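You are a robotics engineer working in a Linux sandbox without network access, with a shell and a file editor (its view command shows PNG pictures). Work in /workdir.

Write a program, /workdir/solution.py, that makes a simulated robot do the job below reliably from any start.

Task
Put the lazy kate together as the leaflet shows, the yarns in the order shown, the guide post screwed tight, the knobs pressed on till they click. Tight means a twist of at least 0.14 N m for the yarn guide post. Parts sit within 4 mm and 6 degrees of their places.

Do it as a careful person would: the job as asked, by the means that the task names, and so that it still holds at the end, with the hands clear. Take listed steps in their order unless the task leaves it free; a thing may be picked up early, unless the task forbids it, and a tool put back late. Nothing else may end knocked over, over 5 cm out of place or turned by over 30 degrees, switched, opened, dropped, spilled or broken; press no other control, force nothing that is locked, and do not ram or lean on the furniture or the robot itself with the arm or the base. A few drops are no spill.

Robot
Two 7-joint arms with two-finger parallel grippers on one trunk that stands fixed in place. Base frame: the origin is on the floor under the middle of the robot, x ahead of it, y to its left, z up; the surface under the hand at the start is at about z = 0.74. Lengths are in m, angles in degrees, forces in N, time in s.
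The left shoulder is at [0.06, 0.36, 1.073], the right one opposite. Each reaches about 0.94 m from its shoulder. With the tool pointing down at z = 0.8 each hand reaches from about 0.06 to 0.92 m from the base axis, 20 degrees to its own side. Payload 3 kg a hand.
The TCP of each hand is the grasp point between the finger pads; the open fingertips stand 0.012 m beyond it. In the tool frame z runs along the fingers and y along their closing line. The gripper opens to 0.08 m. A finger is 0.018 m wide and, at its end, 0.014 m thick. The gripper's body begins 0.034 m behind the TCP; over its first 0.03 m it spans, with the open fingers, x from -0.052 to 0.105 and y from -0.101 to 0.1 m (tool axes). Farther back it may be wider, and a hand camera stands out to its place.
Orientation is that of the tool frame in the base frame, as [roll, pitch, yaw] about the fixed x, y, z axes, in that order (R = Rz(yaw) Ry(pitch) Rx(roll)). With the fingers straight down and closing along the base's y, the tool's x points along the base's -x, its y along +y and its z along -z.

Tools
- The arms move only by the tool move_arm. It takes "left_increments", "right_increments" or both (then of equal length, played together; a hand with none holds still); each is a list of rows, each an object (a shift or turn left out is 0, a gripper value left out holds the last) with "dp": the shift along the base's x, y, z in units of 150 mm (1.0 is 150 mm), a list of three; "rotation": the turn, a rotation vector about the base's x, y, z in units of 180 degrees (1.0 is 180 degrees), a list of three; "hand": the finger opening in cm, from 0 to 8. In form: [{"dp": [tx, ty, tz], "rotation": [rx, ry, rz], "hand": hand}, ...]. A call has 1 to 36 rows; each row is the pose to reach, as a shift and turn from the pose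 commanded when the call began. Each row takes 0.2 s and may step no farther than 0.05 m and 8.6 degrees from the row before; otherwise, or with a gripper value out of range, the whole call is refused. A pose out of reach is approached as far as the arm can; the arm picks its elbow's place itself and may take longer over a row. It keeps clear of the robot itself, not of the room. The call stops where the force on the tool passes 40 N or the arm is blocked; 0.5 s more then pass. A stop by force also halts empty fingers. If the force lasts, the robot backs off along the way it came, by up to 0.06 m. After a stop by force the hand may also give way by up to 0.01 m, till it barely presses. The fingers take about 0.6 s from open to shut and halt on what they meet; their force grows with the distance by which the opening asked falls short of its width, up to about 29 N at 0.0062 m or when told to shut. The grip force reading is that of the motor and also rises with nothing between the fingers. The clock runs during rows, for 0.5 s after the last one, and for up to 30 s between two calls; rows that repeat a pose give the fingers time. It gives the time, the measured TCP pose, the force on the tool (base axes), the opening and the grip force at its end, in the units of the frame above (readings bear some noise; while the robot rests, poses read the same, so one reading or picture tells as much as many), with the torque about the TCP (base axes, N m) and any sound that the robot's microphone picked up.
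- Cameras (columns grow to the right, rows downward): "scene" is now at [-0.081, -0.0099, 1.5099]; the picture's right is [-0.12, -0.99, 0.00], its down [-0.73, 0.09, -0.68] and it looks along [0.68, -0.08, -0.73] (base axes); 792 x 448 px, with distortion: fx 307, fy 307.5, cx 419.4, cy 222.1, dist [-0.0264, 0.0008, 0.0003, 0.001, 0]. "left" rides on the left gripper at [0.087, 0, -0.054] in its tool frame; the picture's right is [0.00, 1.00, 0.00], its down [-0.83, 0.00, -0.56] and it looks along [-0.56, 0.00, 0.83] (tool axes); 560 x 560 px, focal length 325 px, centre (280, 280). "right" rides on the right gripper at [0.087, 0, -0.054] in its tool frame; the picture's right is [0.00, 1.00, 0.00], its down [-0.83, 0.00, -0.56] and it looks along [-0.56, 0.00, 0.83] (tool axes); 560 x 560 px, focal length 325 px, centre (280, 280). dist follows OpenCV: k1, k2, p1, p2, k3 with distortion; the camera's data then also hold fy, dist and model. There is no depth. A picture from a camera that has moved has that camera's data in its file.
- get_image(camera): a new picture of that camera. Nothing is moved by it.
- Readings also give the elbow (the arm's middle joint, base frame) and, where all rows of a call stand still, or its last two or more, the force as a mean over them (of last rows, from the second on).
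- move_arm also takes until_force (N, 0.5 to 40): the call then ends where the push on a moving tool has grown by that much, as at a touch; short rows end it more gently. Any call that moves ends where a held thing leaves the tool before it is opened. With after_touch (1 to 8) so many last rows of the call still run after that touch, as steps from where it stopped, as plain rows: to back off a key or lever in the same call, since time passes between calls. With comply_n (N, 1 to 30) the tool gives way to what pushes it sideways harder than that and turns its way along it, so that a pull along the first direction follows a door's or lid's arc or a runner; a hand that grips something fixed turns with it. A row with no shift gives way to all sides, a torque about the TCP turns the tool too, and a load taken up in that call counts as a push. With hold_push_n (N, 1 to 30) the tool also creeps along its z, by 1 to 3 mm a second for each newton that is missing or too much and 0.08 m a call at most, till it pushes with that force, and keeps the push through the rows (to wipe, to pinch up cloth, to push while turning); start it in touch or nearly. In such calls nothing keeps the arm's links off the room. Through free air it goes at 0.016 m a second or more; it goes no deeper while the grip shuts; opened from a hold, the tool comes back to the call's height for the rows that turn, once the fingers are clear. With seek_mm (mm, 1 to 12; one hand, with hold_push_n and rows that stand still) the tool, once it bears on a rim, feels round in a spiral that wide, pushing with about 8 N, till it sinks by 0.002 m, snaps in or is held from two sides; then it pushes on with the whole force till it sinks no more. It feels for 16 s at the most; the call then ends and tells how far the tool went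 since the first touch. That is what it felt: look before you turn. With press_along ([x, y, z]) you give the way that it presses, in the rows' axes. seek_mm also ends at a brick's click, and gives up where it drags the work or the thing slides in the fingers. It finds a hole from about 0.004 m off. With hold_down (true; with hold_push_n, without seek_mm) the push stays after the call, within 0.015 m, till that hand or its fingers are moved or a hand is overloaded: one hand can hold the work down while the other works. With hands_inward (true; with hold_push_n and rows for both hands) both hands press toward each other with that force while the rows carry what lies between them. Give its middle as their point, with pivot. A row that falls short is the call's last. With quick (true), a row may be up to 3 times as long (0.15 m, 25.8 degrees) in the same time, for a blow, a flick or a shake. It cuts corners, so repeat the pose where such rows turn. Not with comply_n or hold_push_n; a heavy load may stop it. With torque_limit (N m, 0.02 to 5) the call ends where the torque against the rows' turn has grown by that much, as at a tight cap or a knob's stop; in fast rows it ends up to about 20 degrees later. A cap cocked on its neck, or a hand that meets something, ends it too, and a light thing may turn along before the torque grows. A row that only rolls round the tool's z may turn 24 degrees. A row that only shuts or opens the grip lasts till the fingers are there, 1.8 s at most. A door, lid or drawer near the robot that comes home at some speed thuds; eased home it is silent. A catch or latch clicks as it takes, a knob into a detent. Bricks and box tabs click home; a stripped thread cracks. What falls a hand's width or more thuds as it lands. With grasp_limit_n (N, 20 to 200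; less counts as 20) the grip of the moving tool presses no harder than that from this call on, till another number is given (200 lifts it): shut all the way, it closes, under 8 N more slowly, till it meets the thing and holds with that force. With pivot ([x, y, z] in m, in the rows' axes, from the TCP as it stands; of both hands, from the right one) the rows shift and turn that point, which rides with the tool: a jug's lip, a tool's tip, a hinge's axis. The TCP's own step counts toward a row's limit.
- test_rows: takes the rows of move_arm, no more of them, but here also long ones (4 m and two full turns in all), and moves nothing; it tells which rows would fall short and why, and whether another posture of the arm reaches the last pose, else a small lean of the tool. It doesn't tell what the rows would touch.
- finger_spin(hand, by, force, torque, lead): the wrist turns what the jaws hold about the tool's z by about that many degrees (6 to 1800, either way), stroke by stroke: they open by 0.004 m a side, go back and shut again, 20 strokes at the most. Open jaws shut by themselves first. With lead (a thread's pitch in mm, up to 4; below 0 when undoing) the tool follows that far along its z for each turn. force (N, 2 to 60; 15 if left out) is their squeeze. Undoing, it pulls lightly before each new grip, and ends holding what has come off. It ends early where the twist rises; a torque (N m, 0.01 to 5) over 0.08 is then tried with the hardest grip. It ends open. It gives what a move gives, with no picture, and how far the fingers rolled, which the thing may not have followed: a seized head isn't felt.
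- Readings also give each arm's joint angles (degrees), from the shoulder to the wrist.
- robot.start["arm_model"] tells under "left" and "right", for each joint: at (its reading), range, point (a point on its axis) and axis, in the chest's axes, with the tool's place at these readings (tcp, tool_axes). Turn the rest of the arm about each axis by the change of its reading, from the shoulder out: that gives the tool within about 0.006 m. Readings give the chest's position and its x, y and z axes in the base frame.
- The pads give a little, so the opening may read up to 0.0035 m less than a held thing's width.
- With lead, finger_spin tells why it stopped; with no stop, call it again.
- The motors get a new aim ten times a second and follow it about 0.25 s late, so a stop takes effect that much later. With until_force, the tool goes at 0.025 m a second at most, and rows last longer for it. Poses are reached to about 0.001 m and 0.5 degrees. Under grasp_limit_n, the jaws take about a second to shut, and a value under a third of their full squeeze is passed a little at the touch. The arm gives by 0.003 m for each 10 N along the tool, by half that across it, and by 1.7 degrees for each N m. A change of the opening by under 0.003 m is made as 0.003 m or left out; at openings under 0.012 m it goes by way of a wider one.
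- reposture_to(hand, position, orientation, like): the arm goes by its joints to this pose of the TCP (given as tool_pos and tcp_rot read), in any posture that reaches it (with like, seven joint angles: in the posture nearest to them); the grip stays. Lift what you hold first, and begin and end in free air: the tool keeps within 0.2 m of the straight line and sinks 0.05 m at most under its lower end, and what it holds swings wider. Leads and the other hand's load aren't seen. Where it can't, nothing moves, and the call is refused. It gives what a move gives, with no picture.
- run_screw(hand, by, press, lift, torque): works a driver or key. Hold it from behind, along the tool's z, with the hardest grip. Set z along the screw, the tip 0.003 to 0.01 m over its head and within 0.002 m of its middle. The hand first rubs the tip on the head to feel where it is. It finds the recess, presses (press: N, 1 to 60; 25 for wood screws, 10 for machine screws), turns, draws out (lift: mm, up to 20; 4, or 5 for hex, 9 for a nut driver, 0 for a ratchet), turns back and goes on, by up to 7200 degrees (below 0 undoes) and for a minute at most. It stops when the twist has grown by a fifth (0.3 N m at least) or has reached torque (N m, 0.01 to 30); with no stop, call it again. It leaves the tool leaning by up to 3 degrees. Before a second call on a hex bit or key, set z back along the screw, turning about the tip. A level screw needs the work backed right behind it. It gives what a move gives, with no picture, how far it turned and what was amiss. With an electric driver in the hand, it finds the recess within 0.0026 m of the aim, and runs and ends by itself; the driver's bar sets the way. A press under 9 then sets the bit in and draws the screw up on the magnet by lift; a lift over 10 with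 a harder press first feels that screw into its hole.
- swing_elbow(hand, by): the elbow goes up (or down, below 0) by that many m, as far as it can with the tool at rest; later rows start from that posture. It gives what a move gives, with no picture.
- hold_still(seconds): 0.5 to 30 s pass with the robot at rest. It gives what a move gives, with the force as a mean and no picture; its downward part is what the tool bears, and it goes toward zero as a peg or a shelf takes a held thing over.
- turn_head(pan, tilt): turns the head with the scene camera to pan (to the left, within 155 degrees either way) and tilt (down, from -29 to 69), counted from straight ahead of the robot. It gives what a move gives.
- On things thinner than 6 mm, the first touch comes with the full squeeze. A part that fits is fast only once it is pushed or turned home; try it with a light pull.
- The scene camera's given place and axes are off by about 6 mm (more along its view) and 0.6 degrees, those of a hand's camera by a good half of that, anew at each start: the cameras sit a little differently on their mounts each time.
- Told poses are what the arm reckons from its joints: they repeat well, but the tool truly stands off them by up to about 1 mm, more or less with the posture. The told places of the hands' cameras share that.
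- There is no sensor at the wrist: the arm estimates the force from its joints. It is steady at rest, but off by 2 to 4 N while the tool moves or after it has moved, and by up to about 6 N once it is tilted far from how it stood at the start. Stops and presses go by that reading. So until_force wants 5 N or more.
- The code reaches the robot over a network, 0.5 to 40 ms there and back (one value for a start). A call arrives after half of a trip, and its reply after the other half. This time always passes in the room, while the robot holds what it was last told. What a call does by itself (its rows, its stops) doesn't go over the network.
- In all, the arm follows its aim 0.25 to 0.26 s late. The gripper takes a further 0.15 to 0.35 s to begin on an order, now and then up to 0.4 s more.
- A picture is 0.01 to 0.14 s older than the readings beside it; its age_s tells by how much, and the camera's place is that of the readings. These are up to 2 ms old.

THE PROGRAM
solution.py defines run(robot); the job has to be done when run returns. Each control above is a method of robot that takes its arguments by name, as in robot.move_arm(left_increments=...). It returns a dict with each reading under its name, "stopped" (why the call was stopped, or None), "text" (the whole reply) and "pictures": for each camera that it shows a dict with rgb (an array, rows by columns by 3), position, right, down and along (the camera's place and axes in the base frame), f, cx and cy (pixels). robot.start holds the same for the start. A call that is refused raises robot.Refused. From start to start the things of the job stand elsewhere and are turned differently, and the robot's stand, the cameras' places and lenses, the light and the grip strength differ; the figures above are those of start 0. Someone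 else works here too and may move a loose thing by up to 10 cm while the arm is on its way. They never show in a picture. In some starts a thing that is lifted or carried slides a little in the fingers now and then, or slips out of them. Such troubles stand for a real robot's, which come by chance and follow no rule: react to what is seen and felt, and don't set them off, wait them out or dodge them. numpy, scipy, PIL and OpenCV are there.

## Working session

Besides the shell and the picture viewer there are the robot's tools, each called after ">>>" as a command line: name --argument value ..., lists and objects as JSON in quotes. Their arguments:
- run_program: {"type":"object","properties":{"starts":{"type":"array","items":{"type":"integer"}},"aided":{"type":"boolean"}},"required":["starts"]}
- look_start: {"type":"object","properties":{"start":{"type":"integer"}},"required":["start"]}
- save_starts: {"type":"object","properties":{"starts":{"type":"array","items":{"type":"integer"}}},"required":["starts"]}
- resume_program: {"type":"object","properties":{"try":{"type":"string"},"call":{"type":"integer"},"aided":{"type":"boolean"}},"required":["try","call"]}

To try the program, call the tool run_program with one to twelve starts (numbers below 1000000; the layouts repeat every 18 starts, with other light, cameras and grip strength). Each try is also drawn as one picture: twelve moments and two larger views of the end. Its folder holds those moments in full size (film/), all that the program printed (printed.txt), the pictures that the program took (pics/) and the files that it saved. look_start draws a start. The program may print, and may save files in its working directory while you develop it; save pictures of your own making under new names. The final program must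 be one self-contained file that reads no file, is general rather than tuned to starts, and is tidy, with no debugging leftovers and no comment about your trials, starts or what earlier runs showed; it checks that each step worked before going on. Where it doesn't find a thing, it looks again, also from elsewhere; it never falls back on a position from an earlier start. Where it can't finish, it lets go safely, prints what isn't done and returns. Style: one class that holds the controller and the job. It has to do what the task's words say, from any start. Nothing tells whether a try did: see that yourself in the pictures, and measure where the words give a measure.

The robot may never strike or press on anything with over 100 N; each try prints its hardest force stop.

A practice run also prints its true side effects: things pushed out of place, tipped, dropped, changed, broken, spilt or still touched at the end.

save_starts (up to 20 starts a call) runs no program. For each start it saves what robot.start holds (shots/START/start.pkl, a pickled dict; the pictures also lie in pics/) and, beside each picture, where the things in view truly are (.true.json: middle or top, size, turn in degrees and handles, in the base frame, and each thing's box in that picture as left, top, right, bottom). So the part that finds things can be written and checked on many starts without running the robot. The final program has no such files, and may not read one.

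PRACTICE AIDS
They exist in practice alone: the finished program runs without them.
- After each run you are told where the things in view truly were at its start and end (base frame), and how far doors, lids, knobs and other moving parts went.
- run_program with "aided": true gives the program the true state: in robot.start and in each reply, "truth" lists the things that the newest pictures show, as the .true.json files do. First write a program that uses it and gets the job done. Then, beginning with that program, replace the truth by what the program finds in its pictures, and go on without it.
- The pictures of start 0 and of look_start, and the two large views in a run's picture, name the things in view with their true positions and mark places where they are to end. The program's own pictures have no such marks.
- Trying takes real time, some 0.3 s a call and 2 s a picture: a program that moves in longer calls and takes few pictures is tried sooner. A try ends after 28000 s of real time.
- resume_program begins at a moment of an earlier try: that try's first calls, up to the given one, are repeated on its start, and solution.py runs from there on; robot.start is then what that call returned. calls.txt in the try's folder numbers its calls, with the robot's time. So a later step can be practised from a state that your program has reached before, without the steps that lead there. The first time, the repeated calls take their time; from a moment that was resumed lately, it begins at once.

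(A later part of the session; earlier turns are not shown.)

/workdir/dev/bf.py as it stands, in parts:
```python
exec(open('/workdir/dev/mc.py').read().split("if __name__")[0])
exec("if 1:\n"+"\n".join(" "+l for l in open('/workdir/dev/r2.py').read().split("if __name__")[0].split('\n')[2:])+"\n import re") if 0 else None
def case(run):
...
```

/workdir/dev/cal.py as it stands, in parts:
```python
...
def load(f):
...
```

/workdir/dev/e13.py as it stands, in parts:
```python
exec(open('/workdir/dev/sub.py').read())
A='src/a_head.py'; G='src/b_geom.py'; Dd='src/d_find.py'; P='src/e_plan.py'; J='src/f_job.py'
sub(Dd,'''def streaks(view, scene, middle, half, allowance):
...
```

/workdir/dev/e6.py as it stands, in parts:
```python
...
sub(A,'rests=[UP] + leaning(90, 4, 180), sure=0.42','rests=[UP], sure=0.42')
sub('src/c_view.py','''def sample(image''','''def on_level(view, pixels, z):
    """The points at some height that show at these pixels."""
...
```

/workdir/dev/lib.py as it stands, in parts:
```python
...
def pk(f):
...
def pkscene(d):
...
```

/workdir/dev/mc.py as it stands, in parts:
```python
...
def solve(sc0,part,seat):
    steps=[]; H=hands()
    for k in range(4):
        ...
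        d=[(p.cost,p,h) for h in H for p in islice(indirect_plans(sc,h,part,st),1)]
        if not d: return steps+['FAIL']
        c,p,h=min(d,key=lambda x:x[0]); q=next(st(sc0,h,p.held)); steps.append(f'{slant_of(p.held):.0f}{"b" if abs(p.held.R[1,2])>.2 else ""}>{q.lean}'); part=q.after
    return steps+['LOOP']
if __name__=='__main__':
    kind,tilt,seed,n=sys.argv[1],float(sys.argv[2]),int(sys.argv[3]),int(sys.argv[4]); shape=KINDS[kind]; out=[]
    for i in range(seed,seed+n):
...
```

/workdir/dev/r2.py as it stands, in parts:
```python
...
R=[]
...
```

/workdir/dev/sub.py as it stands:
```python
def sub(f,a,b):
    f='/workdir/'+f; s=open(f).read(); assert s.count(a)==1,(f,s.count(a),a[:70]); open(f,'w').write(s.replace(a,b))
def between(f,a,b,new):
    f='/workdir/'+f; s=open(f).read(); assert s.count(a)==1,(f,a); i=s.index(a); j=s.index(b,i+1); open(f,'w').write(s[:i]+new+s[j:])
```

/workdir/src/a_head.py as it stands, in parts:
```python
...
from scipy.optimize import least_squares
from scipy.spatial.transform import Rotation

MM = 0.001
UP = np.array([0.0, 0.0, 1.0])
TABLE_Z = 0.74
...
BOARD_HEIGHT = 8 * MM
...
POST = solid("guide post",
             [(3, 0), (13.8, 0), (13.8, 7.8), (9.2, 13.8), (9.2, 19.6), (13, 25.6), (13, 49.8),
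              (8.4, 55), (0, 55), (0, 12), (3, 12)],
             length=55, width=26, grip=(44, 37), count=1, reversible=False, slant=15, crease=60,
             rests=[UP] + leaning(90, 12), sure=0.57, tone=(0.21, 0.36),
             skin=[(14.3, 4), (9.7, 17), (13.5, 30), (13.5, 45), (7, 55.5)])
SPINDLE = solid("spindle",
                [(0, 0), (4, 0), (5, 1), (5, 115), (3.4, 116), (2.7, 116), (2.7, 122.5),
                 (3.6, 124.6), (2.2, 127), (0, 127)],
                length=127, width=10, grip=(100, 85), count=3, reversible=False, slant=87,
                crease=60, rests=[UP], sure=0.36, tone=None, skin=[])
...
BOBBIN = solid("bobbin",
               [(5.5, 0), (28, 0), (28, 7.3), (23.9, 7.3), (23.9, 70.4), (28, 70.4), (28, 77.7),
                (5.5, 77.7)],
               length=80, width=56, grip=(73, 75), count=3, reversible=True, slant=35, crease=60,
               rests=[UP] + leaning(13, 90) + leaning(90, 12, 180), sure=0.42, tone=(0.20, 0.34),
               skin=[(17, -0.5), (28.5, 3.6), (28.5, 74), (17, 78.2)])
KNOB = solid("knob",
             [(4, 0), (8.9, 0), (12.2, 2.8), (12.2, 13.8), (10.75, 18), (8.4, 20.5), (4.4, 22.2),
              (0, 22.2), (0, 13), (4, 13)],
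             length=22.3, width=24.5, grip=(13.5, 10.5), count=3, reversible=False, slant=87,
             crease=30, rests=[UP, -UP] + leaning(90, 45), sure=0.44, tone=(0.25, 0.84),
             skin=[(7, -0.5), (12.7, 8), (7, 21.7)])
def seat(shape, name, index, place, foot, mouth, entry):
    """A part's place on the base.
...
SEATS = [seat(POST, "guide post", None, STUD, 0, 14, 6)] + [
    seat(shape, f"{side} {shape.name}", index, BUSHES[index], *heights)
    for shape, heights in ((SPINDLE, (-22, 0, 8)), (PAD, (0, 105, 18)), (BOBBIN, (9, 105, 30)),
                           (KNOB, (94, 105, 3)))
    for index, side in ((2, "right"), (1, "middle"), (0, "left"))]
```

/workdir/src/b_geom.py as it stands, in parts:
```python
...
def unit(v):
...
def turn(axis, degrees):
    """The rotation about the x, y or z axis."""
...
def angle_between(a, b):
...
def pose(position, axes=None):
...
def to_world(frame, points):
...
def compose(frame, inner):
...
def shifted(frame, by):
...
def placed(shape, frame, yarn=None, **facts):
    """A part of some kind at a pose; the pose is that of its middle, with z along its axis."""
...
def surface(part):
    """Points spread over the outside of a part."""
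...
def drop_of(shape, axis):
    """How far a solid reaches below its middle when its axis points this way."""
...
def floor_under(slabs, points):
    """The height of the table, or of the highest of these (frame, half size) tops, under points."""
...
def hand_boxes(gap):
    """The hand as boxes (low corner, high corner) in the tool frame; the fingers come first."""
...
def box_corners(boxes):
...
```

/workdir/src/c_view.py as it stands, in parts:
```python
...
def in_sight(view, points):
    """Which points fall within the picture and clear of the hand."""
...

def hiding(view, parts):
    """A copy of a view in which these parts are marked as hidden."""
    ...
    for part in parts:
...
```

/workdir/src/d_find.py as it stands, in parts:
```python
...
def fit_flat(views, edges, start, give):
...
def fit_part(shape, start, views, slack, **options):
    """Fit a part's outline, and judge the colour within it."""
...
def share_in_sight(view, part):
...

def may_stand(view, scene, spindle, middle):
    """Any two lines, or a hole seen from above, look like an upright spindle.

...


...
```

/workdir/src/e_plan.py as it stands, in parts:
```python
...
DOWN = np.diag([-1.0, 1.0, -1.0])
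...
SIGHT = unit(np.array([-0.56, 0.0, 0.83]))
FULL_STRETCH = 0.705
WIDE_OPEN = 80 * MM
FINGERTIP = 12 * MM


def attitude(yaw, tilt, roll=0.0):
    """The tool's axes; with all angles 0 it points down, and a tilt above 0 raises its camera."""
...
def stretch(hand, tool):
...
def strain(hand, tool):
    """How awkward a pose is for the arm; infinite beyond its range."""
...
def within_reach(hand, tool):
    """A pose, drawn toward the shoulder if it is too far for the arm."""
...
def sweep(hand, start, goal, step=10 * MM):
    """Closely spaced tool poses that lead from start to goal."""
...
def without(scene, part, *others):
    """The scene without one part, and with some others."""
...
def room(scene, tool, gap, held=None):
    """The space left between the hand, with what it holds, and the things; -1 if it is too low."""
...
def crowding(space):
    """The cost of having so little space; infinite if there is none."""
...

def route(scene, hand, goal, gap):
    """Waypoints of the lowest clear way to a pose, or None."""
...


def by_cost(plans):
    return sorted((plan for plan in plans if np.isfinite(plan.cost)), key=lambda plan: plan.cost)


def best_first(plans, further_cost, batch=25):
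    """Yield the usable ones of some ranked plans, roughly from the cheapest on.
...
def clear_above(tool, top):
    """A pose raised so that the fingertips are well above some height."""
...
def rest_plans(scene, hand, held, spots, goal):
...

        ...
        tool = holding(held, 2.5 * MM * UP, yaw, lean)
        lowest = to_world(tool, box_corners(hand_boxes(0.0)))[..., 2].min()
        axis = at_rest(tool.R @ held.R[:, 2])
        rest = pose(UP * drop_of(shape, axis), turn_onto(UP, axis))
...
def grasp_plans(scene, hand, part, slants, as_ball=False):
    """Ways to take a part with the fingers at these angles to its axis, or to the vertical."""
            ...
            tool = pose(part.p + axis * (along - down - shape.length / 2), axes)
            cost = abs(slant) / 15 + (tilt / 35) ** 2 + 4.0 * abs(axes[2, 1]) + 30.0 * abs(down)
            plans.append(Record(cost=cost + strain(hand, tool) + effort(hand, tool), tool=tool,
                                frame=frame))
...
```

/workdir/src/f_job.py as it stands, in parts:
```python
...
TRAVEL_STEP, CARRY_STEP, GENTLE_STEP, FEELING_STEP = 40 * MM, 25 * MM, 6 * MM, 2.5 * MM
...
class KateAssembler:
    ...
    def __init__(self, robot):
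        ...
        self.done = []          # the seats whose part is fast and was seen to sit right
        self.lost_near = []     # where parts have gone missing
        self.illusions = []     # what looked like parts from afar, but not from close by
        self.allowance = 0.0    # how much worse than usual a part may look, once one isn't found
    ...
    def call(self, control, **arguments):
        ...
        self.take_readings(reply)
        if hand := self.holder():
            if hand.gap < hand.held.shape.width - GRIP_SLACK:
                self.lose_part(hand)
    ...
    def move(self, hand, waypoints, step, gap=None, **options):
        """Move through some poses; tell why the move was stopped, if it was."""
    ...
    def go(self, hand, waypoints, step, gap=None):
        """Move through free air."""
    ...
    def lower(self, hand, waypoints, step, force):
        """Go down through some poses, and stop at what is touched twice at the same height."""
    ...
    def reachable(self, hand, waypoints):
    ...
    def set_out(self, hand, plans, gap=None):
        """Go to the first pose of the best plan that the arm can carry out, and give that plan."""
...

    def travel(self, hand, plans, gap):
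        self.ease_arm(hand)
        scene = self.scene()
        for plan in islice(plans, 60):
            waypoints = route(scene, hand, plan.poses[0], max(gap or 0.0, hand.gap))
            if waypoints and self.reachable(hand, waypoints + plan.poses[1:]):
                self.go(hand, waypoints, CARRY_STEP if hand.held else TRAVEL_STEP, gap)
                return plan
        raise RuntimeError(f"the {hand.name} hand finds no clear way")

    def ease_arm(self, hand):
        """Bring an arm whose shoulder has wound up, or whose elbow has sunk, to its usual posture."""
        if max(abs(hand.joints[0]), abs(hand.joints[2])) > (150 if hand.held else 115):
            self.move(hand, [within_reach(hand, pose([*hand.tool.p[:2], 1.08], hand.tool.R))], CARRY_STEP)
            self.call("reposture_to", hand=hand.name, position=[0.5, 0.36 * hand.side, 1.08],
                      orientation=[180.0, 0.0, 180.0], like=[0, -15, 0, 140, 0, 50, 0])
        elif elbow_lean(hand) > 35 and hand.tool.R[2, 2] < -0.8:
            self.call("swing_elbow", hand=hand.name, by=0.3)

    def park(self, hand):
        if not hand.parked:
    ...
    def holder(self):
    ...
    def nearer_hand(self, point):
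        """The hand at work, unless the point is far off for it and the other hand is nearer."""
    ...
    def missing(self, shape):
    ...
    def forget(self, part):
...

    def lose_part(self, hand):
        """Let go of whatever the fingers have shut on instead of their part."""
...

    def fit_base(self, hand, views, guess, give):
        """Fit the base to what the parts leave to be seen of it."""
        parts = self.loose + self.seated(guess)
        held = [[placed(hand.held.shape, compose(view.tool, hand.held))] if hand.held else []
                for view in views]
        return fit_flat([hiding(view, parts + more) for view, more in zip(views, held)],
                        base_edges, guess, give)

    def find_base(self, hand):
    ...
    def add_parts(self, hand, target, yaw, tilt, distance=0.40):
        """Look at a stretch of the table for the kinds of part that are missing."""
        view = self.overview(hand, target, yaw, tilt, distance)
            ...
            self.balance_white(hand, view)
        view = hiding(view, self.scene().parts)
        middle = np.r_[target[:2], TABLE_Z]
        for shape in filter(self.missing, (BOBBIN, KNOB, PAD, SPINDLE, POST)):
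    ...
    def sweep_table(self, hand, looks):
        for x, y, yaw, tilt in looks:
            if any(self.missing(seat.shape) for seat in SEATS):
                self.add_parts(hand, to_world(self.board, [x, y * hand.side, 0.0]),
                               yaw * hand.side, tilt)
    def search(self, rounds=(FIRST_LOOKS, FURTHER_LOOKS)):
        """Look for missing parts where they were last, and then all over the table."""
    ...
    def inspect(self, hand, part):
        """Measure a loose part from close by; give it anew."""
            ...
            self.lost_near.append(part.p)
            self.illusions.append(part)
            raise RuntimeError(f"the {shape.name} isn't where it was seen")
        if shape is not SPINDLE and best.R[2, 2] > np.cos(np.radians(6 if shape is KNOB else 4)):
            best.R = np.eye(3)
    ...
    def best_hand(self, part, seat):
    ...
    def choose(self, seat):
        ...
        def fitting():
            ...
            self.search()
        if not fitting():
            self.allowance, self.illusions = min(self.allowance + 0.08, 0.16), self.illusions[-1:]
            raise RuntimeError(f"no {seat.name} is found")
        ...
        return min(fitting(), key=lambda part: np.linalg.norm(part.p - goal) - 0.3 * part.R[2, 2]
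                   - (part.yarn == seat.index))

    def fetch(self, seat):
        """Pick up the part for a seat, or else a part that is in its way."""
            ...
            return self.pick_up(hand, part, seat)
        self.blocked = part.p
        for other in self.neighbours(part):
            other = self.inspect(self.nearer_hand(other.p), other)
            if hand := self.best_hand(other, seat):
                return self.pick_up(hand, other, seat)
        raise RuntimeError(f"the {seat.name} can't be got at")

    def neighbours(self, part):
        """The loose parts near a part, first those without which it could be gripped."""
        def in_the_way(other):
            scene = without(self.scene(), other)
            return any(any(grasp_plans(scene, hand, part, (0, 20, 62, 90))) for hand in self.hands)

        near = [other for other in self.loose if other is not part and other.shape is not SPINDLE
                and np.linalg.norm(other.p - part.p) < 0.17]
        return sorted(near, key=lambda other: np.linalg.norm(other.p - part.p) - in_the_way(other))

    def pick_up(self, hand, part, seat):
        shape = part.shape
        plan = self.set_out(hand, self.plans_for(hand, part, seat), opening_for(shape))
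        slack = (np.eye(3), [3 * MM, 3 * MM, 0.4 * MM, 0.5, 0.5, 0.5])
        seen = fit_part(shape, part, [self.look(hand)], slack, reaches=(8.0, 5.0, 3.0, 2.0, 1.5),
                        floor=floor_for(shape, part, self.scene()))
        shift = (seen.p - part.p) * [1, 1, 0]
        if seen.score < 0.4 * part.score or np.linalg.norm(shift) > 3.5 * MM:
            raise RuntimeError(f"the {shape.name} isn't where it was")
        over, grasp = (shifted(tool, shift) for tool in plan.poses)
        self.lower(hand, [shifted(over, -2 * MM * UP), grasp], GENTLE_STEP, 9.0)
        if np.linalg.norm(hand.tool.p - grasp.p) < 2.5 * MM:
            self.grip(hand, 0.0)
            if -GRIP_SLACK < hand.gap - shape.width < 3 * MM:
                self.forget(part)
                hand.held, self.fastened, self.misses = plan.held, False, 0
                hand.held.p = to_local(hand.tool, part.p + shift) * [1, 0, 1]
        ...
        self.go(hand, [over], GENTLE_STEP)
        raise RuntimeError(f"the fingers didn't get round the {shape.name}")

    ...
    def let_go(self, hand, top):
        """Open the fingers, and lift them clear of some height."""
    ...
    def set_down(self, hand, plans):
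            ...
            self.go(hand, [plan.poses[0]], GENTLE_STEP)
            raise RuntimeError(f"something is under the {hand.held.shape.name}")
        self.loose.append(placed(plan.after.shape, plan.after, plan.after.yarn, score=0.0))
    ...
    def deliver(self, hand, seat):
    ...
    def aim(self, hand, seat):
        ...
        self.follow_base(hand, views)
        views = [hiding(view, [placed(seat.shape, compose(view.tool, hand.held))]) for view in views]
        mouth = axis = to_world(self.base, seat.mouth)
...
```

```bash
cd /workdir && cp -r src dev/src_020 && python3 - <<'E'
exec(open('dev/sub.py').read())
P='src/e_plan.py'; J='src/f_job.py'; F='src/d_find.py'
sub(P,"FULL_STRETCH = 0.705","FULL_STRETCH = 0.715")
sub(P,"FINGERTIP = 12 * MM\n","FINGERTIP = 12 * MM\nSAFE_Z = TABLE_Z + BOARD_HEIGHT + BOBBIN.length + 8 * MM    # clear of parts wherever they stand\n")
between(P,"def route(","def by_cost(",'''def underside(tool, gap, held=None):
    """The height of the lowest point of the hand and of what it holds."""
    height = to_world(tool, box_corners(hand_boxes(gap)))[..., 2].min()
    if held is None:
        return height
    part = compose(tool, held)
    return min(height, part.p[2] - drop_of(held.shape, part.R[:, 2]))


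def lifted(tool, gap, held):
    """A pose raised as far as needed to be clear of parts that have been moved unseen."""
    return shifted(tool, max(SAFE_Z - underside(tool, gap, held), 0.0) * UP)


def route(scene, hand, goal, gap):
    """Waypoints of the lowest clear and safe way to a pose, or None."""
    def clear(tool):
        at_end = min(np.linalg.norm((tool.p - end.p)[:2]) for end in (hand.tool, goal)) < 30 * MM
        return (underside(tool, gap, hand.held) > SAFE_Z - 6 * MM
                and room(scene, tool, gap, hand.held) >= (near_end if at_end else midway))

    least = min(room(scene, tool, gap, hand.held) for tool in (hand.tool, goal))
    near_end, midway = min(0.7 * least, least, 8 * MM), (24 if hand.held else 12) * MM * (least > 0)
    for height in [None] + list(np.arange(max(hand.tool.p[2], goal.p[2]), 1.16, 0.02)):
        over = [within_reach(hand, pose([*tool.p[:2], height], tool.R))
                for tool in (hand.tool, goal) if height]
        legs = list(zip([hand.tool] + over, over + [goal]))
        if all(clear(tool) for a, b in legs for tool in sweep(hand, a, b)):
            return [b for a, b in legs
                    if b is goal or abs(b.p - a.p).max() > MM or not np.allclose(a.R, b.R)]
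    return None


''')
sub(P,"        lowest = to_world(tool, box_corners(hand_boxes(0.0)))[..., 2].min()\n","        lowest = underside(tool, 0.0)\n")
between(J,"    def travel(self, hand, plans, gap):","    def ease_arm(",'''    def travel(self, hand, plans, gap):
        """Move fast only at a safe height, and feel the way down from there."""
        start = lifted(hand.tool, max(gap or 0.0, hand.gap), hand.held)
        if start.p[2] > hand.tool.p[2] + 2 * MM:
            self.go(hand, [start], CARRY_STEP)
        self.ease_arm(hand)
        scene, widest = self.scene(), max(gap or 0.0, hand.gap)
        for plan in islice(plans, 60):
            goal = plan.poses[0]
            waypoints = route(scene, hand, lifted(goal, widest, hand.held), widest)
            if waypoints and self.reachable(hand, waypoints + plan.poses):
                self.go(hand, waypoints, CARRY_STEP if hand.held else TRAVEL_STEP, gap)
                if waypoints[-1].p[2] > goal.p[2] + MM:
                    self.lower(hand, [goal], GENTLE_STEP, 9.0)
                if hand.tool.p[2] > goal.p[2] + 6 * MM:
                    self.look_again_at(hand.tool.p, f"something is in the {hand.name} hand's way")
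                return plan
        raise RuntimeError(f"the {hand.name} hand finds no clear way")

''')
sub(F,"def may_stand(",'''def presence(view, scene, part):
    """How well a picture shows a known part in its place; None if too little of it could show."""
    eye = view.camera.p
    ray = part.p + np.outer(np.arange(10, 150, 5) * MM, unit(eye - part.p))
    view = hiding(view, [other for other in scene.parts
                         if np.linalg.norm(other.p - eye) < np.linalg.norm(part.p - eye)])
    if (ray[:, 2] < floor_under(scene.slabs, ray) + 8 * MM).any() or share_in_sight(view, part) < 0.7:
        return None
    slack = (np.eye(3), [4 * MM, 4 * MM, 3 * MM, 8.0, 8.0, 8.0])
    fit = fit_part(part.shape, part, [view], slack, reaches=(5.0, 3.0, 2.0, 1.5))
    return fit


def may_stand(''')
E
cat > dev/pr.py <<'E'
exec(open('/workdir/dev/lib.py').read())
TN={'guide post':'guide post','spindle':'spindle','cork pad':'cork','bobbin':'bobbin','knob':'knob'}
out=[]; rng=np.random.default_rng(0)
for f in sorted(glob.glob('/workdir/runs/017_*/v*.pk')+glob.glob('/workdir/runs/020_start1[13]/v*.pk'))[int(sys.argv[1])::4]:
    v=pk(f)
    if not v.d['parts'] or v.d['held'] or v.d['white'] is None: continue
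    sc=pkscene(v.d)
    for p in sc.parts:
        if p.shape is SPINDLE or floor_under(sc.slabs[:1],p.p)>.76 or np.linalg.norm(p.p-v.camera.p)>.5 or not in_sight(v,p.p[None])[0]: continue
        d=min([np.linalg.norm(np.array(t['centre'])-p.p-(p.R[:,2]*.01 if p.shape is POST else 0)) for t in v.d['truth'] if TN[p.shape.name] in t['name']]+[1])
        r=presence(v,sc,p)
        if r: out.append((p.shape.name,d<.012,r.score,r.colour,np.linalg.norm(p.p-v.camera.p),f[14:],d))
        q=placed(p.shape,shifted(p,turn('z',rng.uniform(0,360))@[rng.uniform(.04,.09),0,0]))
        if abs(floor_under(sc.slabs,q.p)-floor_under(sc.slabs,p.p))<.01:
            r=presence(v,without(sc,p,q),q)
            if r: out.append((p.shape.name,False,r.score,r.colour,np.linalg.norm(p.p-v.camera.p),'fake',1))
pickle.dump(out,open(f'/workdir/dev/pr{sys.argv[1]}.pk','wb'))
E
(python3 dev/pr.py 0 & python3 dev/pr.py 1; wait); python3 - <<'E'
import pickle,numpy as np
o=sum((pickle.load(open(f'/workdir/dev/pr{i}.pk','rb')) for i in(0,1)),[])
for n in('bobbin','knob','cork pad','guide post'):
    for t in(True,False):
        a=np.array([(x[2],x[3],x[2]*x[3]**.5) for x in o if x[0]==n and x[1]==t])
        if len(a): print(n,t,len(a),np.percentile(a,[0,1,5,50] if t else [50,80,95,100],axis=0).T.round(2).tolist())
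print([(x[0],round(x[2],2),round(x[3],2),round(x[4],2),x[5]) for x in o if x[1] and x[2]*x[3]**.5<.22][:14])
E
```

```text
bobbin True 199 [[0.24, 0.36, 0.5, 0.59], [0.62, 0.69, 0.72, 0.86], [0.24, 0.32, 0.45, 0.54]]
bobbin False 176 [[0.07, 0.11, 0.15, 0.36], [0.25, 0.53, 0.81, 0.93], [0.04, 0.06, 0.08, 0.35]]
knob True 374 [[0.1, 0.19, 0.28, 0.72], [0.08, 0.34, 0.44, 0.61], [0.07, 0.15, 0.2, 0.55]]
knob False 256 [[0.09, 0.14, 0.19, 0.31], [0.0, 0.01, 0.14, 0.37], [0.0, 0.01, 0.03, 0.13]]
cork pad True 233 [[0.13, 0.15, 0.22, 0.68], [0.42, 0.52, 0.76, 0.95], [0.1, 0.14, 0.2, 0.66]]
cork pad False 157 [[0.08, 0.12, 0.16, 0.24], [0.07, 0.38, 0.72, 0.8], [0.02, 0.05, 0.1, 0.18]]
guide post True 61 [[0.33, 0.41, 0.54, 0.68], [0.41, 0.41, 0.54, 0.78], [0.24, 0.29, 0.4, 0.6]]
guide post False 54 [[0.08, 0.12, 0.2, 0.38], [0.16, 0.66, 0.83, 0.86], [0.03, 0.06, 0.1, 0.36]]
[('cork pad', np.float64(0.15), np.float64(0.88), np.float64(0.17), '017_start109/v077.pk'), ('knob', np.float64(0.21), np.float64(0.66), np.float64(0.15), '017_start109/v125.pk'), ('knob', np.float64(0.27), np.float64(0.51), np.float64(0.15), '017_start109/v133.pk'), ('knob', np.float64(0.23), np.float64(0.54), np.float64(0.16), '017_start112/v071.pk'), ('knob', np.float64(0.14), np.float64(0.68), np.float64(0.22), '017_start112/v111.pk'), ('knob', np.float64(0.27), np.float64(0.58), np.float64(0.14), '017_start113/v115.pk'), ('cork pad', np.float64(0.2), np.float64(0.91), np.float64(0.19), '017_start114/v035.pk'), ('knob', np.float64(0.55), np.float64(0.08), np.float64(0.37), '017_start114/v099.pk'), ('cork pad', np.float64(0.22), np.float64(0.97), np.float64(0.16), '017_start115/v071.pk'), ('cork pad', np.float64(0.26), np.float64(0.7), np.float64(0.32), '017_start116/v056.pk'), ('knob', np.float64(0.29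), np.float64(0.37), np.float64(0.38), '017_start121/v042.pk'), ('knob', np.float64(0.27), np.float64(0.56), np.float64(0.16), '017_start121/v070.pk'), ('knob', np.float64(0.26), np.float64(0.67), np.float64(0.13), '017_start121/v110.pk'), ('cork pad', np.float64(0.25), np.float64(0.56), np.float64(0.23), '017_start122/v056.pk')]
```

```bash
cd /workdir && python3 - <<'E'
exec(open('dev/sub.py').read())
P='src/e_plan.py'; J='src/f_job.py'; F='src/d_find.py'
between(F,"def presence(","def may_stand(",'''def is_gone(view, scene, part):
    """Whether a picture has a clear sight of a known part's place, and doesn't show it there."""
    eye = view.camera.p
    ray = part.p + np.outer(np.arange(10, 150, 5) * MM, unit(eye - part.p))
    view = hiding(view, [other for other in scene.parts
                         if np.linalg.norm(other.p - eye) < np.linalg.norm(part.p - eye)])
    if (part.shape is SPINDLE or np.linalg.norm(part.p - eye) > 0.55
            or (ray[:, 2] < floor_under(scene.slabs, ray) + 8 * MM).any()
            or share_in_sight(view, part) < 0.7):
        return False
    slack = (np.eye(3), [4 * MM, 4 * MM, 3 * MM, 8.0, 8.0, 8.0])
    fit = fit_part(part.shape, part, [view], slack, reaches=(5.0, 3.0, 2.0, 1.5))
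    return fit.score * np.sqrt(fit.colour) < 0.13


''')
open('/workdir/'+P,'a').write('''

def push_plans(scene, hand, part):
    """Ways to push a part that can't be gripped toward open ground, with the shut fingertips."""
    others, skin, shape = without(scene, part), surface(part), part.shape
    floor = floor_under(scene.slabs, skin).min()
    walls = KDTree(np.vstack([others.points, others.rims[others.rims[:, 2] > floor + 2 * MM]])[:, :2])
    home = to_world(scene.board, [-0.1, 0.0, 0.0])

    def openness(points):
        return walls.query(points[..., :2])[0].min()

    def further_cost(plan):
        for back in np.arange(shape.radius + 12 * MM, shape.radius + 50 * MM, 3 * MM):
            start = shifted(plan.tool, back * plan.side)
            if room(scene, start, 0.0) > 2 * MM:
                plan.poses = [clear_above(start, skin[:, 2].max()), start, shifted(start, plan.way)]
                space = min(room(others, tool, 0.0) for tool in sweep(hand, *plan.poses[1:]))
                return crowding(space) + sum(strain(hand, tool) for tool in plan.poses[1:])
        return np.inf

    plans = []
    to_end = part.R[:, 2] * [1, 1, 0] * max(shape.length / 2 - shape.radius, 0.0)
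    for end, bearing, veer in product((-1, 1), range(0, 360, 15), (0, 20, -20, 35, -35)):
        point = [*(part.p + end * to_end)[:2], floor + FINGERTIP + 3 * MM]
        side = turn("z", bearing)[:, 0]
        way = -PUSH_STROKE * turn("z", veer) @ side
        gain = min(openness(point + way), 70 * MM) - openness(np.array(point))
        if gain > 12 * MM and openness(skin + way / 2) > min(openness(skin), 5 * MM):
            farther = np.linalg.norm(point + way - home) - np.linalg.norm(point - home)
            cost = abs(veer) / 30 + (farther / 3 - gain) / (10 * MM)
            plans += [Record(cost=cost + abs(tilt) / 20, side=side, way=way,
                             tool=pose(point, attitude(yaw, tilt)))
                      for yaw, tilt in product(range(0, 360, 30), (0, 20, -20))]
    return best_first(by_cost(plans), further_cost)
''')
sub(P,"FINGERTIP = 12 * MM\n","FINGERTIP = 12 * MM\nPUSH_STROKE = 60 * MM\n")
sub('src/a_head.py',"from scipy.spatial.transform","from scipy.spatial import KDTree\nfrom scipy.spatial.transform")
sub(J,"        self.lost_near = []     # where parts have gone missing\n","        self.doubts = []        # points where things were not as they had been seen\n        self.stuck = []         # points where parts couldn't be got at\n")
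s=open('/workdir/'+J).read().replace("self.lost_near","self.doubts"); open('/workdir/'+J,'w').write(s)
between(J,"    def lose_part(","    def fit_base(",'''    def look_again_at(self, point, trouble):
        """Break off a step, to go on after a new look around a point."""
        self.doubts.append(point)
        raise RuntimeError(trouble)

    def lose_part(self, hand):
        """Let go of whatever the fingers have shut on instead of their part."""
        name, point = hand.held.shape.name, hand.tool.p
        self.let_go(hand, point[2])
        self.look_again_at(point, f"the {name} has slipped out of the fingers")

''')
sub(J,'''        held = [[placed(hand.held.shape, compose(view.tool, hand.held))] if hand.held else []
                for view in views]
        return fit_flat([hiding(view, parts + more) for view, more in zip(views, held)],
                        base_edges, guess, give)
''','''        return fit_flat([hiding(view, parts + carried(hand, view)) for view in views],
                        base_edges, guess, give)
''')
sub(J,"hiding(view, [placed(seat.shape, compose(view.tool, hand.held))])","hiding(view, carried(hand, view))")
sub('src/c_view.py',"def hiding(",'''def carried(hand, view):
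    """The part in a hand, if there is one, where it was when a picture was taken."""
    return [placed(hand.held.shape, compose(view.tool, hand.held))] if hand.held else []


def hiding(''')
sub(J,'''        """Look at a stretch of the table for the kinds of part that are missing."""''','''        """Look at a stretch of the table: forget the parts that are gone, and add missing ones."""''')
sub(J,'''        view = hiding(view, self.scene().parts)
''','''        view = hiding(view, carried(hand, view))
        self.loose = [part for part in self.loose if not is_gone(view, self.scene(), part)]
        view = hiding(view, self.scene().parts)
''')
sub(J,'''                if any(self.missing(seat.shape) for seat in SEATS):
                    self.add_parts(hand, target, heading''','''                if yaw == 0 or any(self.missing(seat.shape) for seat in SEATS):
                    self.add_parts(hand, target, heading''')
sub(J,'''            self.doubts.append(part.p)
            self.illusions.append(part)
            raise RuntimeError(f"the {shape.name} isn't where it was seen")
''','''            self.illusions.append(part)
            self.look_again_at(part.p, f"the {shape.name} isn't where it was seen")
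''')
sub(J,"        if self.doubts or not fitting():\n","        if not fitting():\n")
sub(J,"                   - (part.yarn == seat.index))\n","                   - (part.yarn == seat.index)\n                   + sum(np.linalg.norm(part.p - point) < 20 * MM for point in self.stuck))\n")
between(J,"        self.blocked = part.p\n","    def pick_up(",'''        self.blocked = part.p
        blockers, others = self.neighbours(part)
        pushers = [hand for hand in self.hands if any(push_plans(self.scene(), hand, part))]
        for other in blockers if pushers else blockers + others:
            other = self.inspect(self.nearer_hand(other.p), other)
            if hand := self.best_hand(other, seat):
                return self.pick_up(hand, other, seat)
        if pushers:
            return self.push(min(pushers, key=lambda hand: stretch(hand, pose(part.p, DOWN))), part)
        self.stuck.append(part.p)
        self.look_again_at(part.p, f"the {seat.name} can't be got at")

    def neighbours(self, part):
        """The loose parts near a part: those without which it could be gripped, and the others."""
        blockers, others = [], []
        for other in sorted(self.loose, key=lambda other: np.linalg.norm(other.p - part.p))[1:]:
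            if other.shape is not SPINDLE and np.linalg.norm(other.p - part.p) < 0.17:
                scene = without(self.scene(), other)
                freed = any(any(grasp_plans(scene, hand, part, (0, 20, 62, 90))) for hand in self.hands)
                (blockers if freed else others).append(other)
        return blockers, others

    def push(self, hand, part):
        """Push a part out of a tight place."""
        _, start, end = self.set_out(hand, push_plans(self.scene(), hand, part), 0.0).poses
        self.lower(hand, [start], GENTLE_STEP, 9.0)
        if hand.tool.p[2] < start.p[2] + 3 * MM:
            self.move(hand, [end], GENTLE_STEP, until_force=9.0)
            self.move(hand, [shifted(hand.tool, 4 * MM * unit(start.p - end.p))], GENTLE_STEP)
        self.forget(part)
        self.look_again_at(part.p, f"the {part.shape.name} had to be pushed clear")

''')
sub(J,'''            raise RuntimeError(f"the {shape.name} isn't where it was")''','''            self.look_again_at(part.p, f"the {shape.name} isn't where it was")''')
sub(J,'''        raise RuntimeError(f"the fingers didn't get round the {shape.name}")''','''        self.look_again_at(part.p, f"the fingers didn't get round the {shape.name}")''')
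sub(J,'''            raise RuntimeError(f"something is under the {hand.held.shape.name}")''','''            self.look_again_at(plan.spot, f"something is under the {hand.held.shape.name}")''')
sub(J,'''            self.doubts.append(to_world(self.base, seat.middle))
            raise RuntimeError(f"the {seat.name} isn't in its place")
''','''            self.look_again_at(to_world(self.base, seat.middle), f"the {seat.name} isn't in its place")
''')
sub(J,'''        if hand := self.holder():
            self.deliver(hand, seat)''','''        if self.doubts:
            self.search()
        elif hand := self.holder():
            self.deliver(hand, seat)''')
s=open('/workdir/dev/mc.py').read()
s=s.replace("        if not d: return steps+['FAIL']\n","""        if not d:
            q=[p for h in H for p in islice(push_plans(sc,h,part),1)]
            if not q: return steps+['FAIL']
            q=min(q,key=lambda p:p.cost); return steps+[f'PUSH{((q.poses[1].p-part.p)*1000).round()[:2]}{(q.way*1000).round()[:2]}','FAIL']
""")
open('/workdir/dev/mc.py','w').write(s)
E
cat > dev/bf2.py <<'E'
exec(open('/workdir/dev/bf.py').read().split("\nif __name__")[0])
for run,shape,near,k in [('020_start1',KNOB,(.811,.032),10),('020_start7',KNOB,(.781,.028),12),('020_start3',KNOB,(.623,-.207),10),('020_start5',KNOB,(.606,-.19),10),('020_start17',POST,(.49,-.10),0)]:
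    v,sc=case(run); part=min([p for p in sc.parts if p.shape is shape],key=lambda p:np.linalg.norm(p.p[:2]-near)); t0=time.time()
    print(run,solve(without(sc,part),part,SEATS[k]),round(time.time()-t0))
E
python3 dev/bf2.py; for k in "post 90 2 1" "post 90 7 1" "post 90 10 1" "spindle 90 9 1" "spindle 90 29 1" "bobbin 90 8 1" "knob 90 41 1" "knob 180 6 1" "knob 180 9 1"; do python3 dev/mc.py $k | grep -v " 0 of 1"; done
```

```text
post 90.0 1 of 1 90>90 62>0 D0(3)
post 90.0 1 of 1 90>90 62>0 D0(3)
6 middle knob base [ 0.625 -0.02 ] rel [195. 111. -26.] az 135 ['168>180', '168>180', '168>180', '168>180', 'LOOP'] 91s
9 middle knob base [0.675 0.03 ] rel [144. 297. -18.] az 280 ['-180>180', '-180>180', '-180>180', '-180>180', 'LOOP'] 69sTraceback (most recent call last):
  File "/workdir/dev/bf2.py", line 4, in <module>
    print(run,solve(without(sc,part),part,SEATS[k]),round(time.time()-t0))
              ~~~~~^^^^^^^^^^^^^^^^^^^^^^^^^^^^^^^^
  File "<string>", line 26, in solve
  File "solution", line 1358, in push_plans
  File "solution", line 1341, in openness
AttributeError: 'float' object has no attribute 'min'
Traceback (most recent call last):
  File "/workdir/dev/mc.py", line 35, in <module>
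    a=rng.uniform(0,360); part=drop(rng,shape,sc,turn('z',a)@turn('y',tilt)@UP); t0=time.time(); r=solve(sc,part,SEATS[k])
                                                                                                   ~~~~~^^^^^^^^^^^^^^^^^^
  File "/workdir/dev/mc.py", line 26, in solve
    q=[p for h in H for p in islice(push_plans(sc,h,part),1)]
                                    ~~~~~~~~~~^^^^^^^^^^^
  File "solution", line 1358, in push_plans
  File "solution", line 1341, in openness
AttributeError: 'float' object has no attribute 'min'
Traceback (most recent call last):
  File "/workdir/dev/mc.py", line 35, in <module>
    a=rng.uniform(0,360); part=drop(rng,shape,sc,turn('z',a)@turn('y',tilt)@UP); t0=time.time(); r=solve(sc,part,SEATS[k])
                                                                                                   ~~~~~^^^^^^^^^^^^^^^^^^
  File "/workdir/dev/mc.py", line 26, in solve
    q=[p for h in H for p in islice(push_plans(sc,h,part),1)]
                                    ~~~~~~~~~~^^^^^^^^^^^
  File "solution", line 1358, in push_plans
  File "solution", line 1341, in openness
AttributeError: 'float' object has no attribute 'min'
Traceback (most recent call last):
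  File "/workdir/dev/mc.py", line 35, in <module>
    a=rng.uniform(0,360); part=drop(rng,shape,sc,turn('z',a)@turn('y',tilt)@UP); t0=time.time(); r=solve(sc,part,SEATS[k])
                                                                                                   ~~~~~^^^^^^^^^^^^^^^^^^
  File "/workdir/dev/mc.py", line 26, in solve
    q=[p for h in H for p in islice(push_plans(sc,h,part),1)]
                                    ~~~~~~~~~~^^^^^^^^^^^
  File "solution", line 1358, in push_plans
  File "solution", line 1341, in openness
AttributeError: 'float' object has no attribute 'min'
Traceback (most recent call last):
  File "/workdir/dev/mc.py", line 35, in <module>
    a=rng.uniform(0,360); part=drop(rng,shape,sc,turn('z',a)@turn('y',tilt)@UP); t0=time.time(); r=solve(sc,part,SEATS[k])
                                                                                                   ~~~~~^^^^^^^^^^^^^^^^^^
  File "/workdir/dev/mc.py", line 26, in solve
    q=[p for h in H for p in islice(push_plans(sc,h,part),1)]
                                    ~~~~~~~~~~^^^^^^^^^^^
  File "solution", line 1358, in push_plans
  File "solution", line 1341, in openness
AttributeError: 'float' object has no attribute 'min'
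Traceback (most recent call last):
  File "/workdir/dev/mc.py", line 35, in <module>
    a=rng.uniform(0,360); part=drop(rng,shape,sc,turn('z',a)@turn('y',tilt)@UP); t0=time.time(); r=solve(sc,part,SEATS[k])
                                                                                                   ~~~~~^^^^^^^^^^^^^^^^^^
  File "/workdir/dev/mc.py", line 26, in solve
    q=[p for h in H for p in islice(push_plans(sc,h,part),1)]
                                    ~~~~~~~~~~^^^^^^^^^^^
  File "solution", line 1358, in push_plans
  File "solution", line 1341, in openness
AttributeError: 'float' object has no attribute 'min'
```

```bash
cd /workdir && python3 - <<'E'
exec(open('dev/sub.py').read())
P='src/e_plan.py'
sub(P,"return walls.query(points[..., :2])[0].min()","return np.min(walls.query(points[..., :2])[0])")
sub(P,"            cost = abs(slant) / 15 + (tilt / 35) ** 2 + 4.0 * abs(axes[2, 1]) + 30.0 * abs(down)\n",
"            cost = (angle_between(axes[:, 2], -frame.R[:, 2]) / 15 + (tilt / 35) ** 2\n                    + 4.0 * abs(axes[2, 1]) + 30.0 * abs(down))\n")
E
(python3 dev/bf2.py 2>&1 | tail -5) > dev/m1.out & (for k in "post 90 10 1" "spindle 90 9 1" "spindle 90 29 1" "bobbin 90 8 1" "knob 90 41 1" "knob 180 6 1" "knob 180 9 1"; do python3 dev/mc.py $k 2>&1 | grep -v " 0 of 1" | tail -1; done) > dev/m2.out; wait; cat dev/m1.out dev/m2.out
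```

```text
020_start1 ['FAIL'] 25
020_start7 ['-90b>85', 'D82(11)'] 4
020_start3 ['FAIL'] 22
020_start5 ['FAIL'] 41
020_start17 ['PUSH[-0. 69.][-34. -49.]', 'FAIL'] 9
10 guide post base [0.675 0.03 ] rel [137. -23. -16.] az 298 ['FAIL'] 0s
9 middle spindle base [0.675 0.03 ] rel [144. 297. -24.] az 280 ['PUSH[-44.  67.][60.  5.]', 'FAIL'] 4s
29 left spindle base [ 0.575 -0.02 ] rel [-148. -287.  -32.] az 95 ['PUSH[ -3. -89.][-21.  56.]', 'FAIL'] 9s
8 left bobbin base [ 0.575 -0.12 ] rel [148. -46.  -1.] az 284 ['FAIL'] 5s
41 middle knob base [0.675 0.03 ] rel [140. -73. -17.] az 298 ['FAIL'] 0s
knob 180.0 1 of 1 168>180 152>92 D62(11) 40s
knob 180.0 1 of 1 168>180 -134>92 D-46(10) 38s
```

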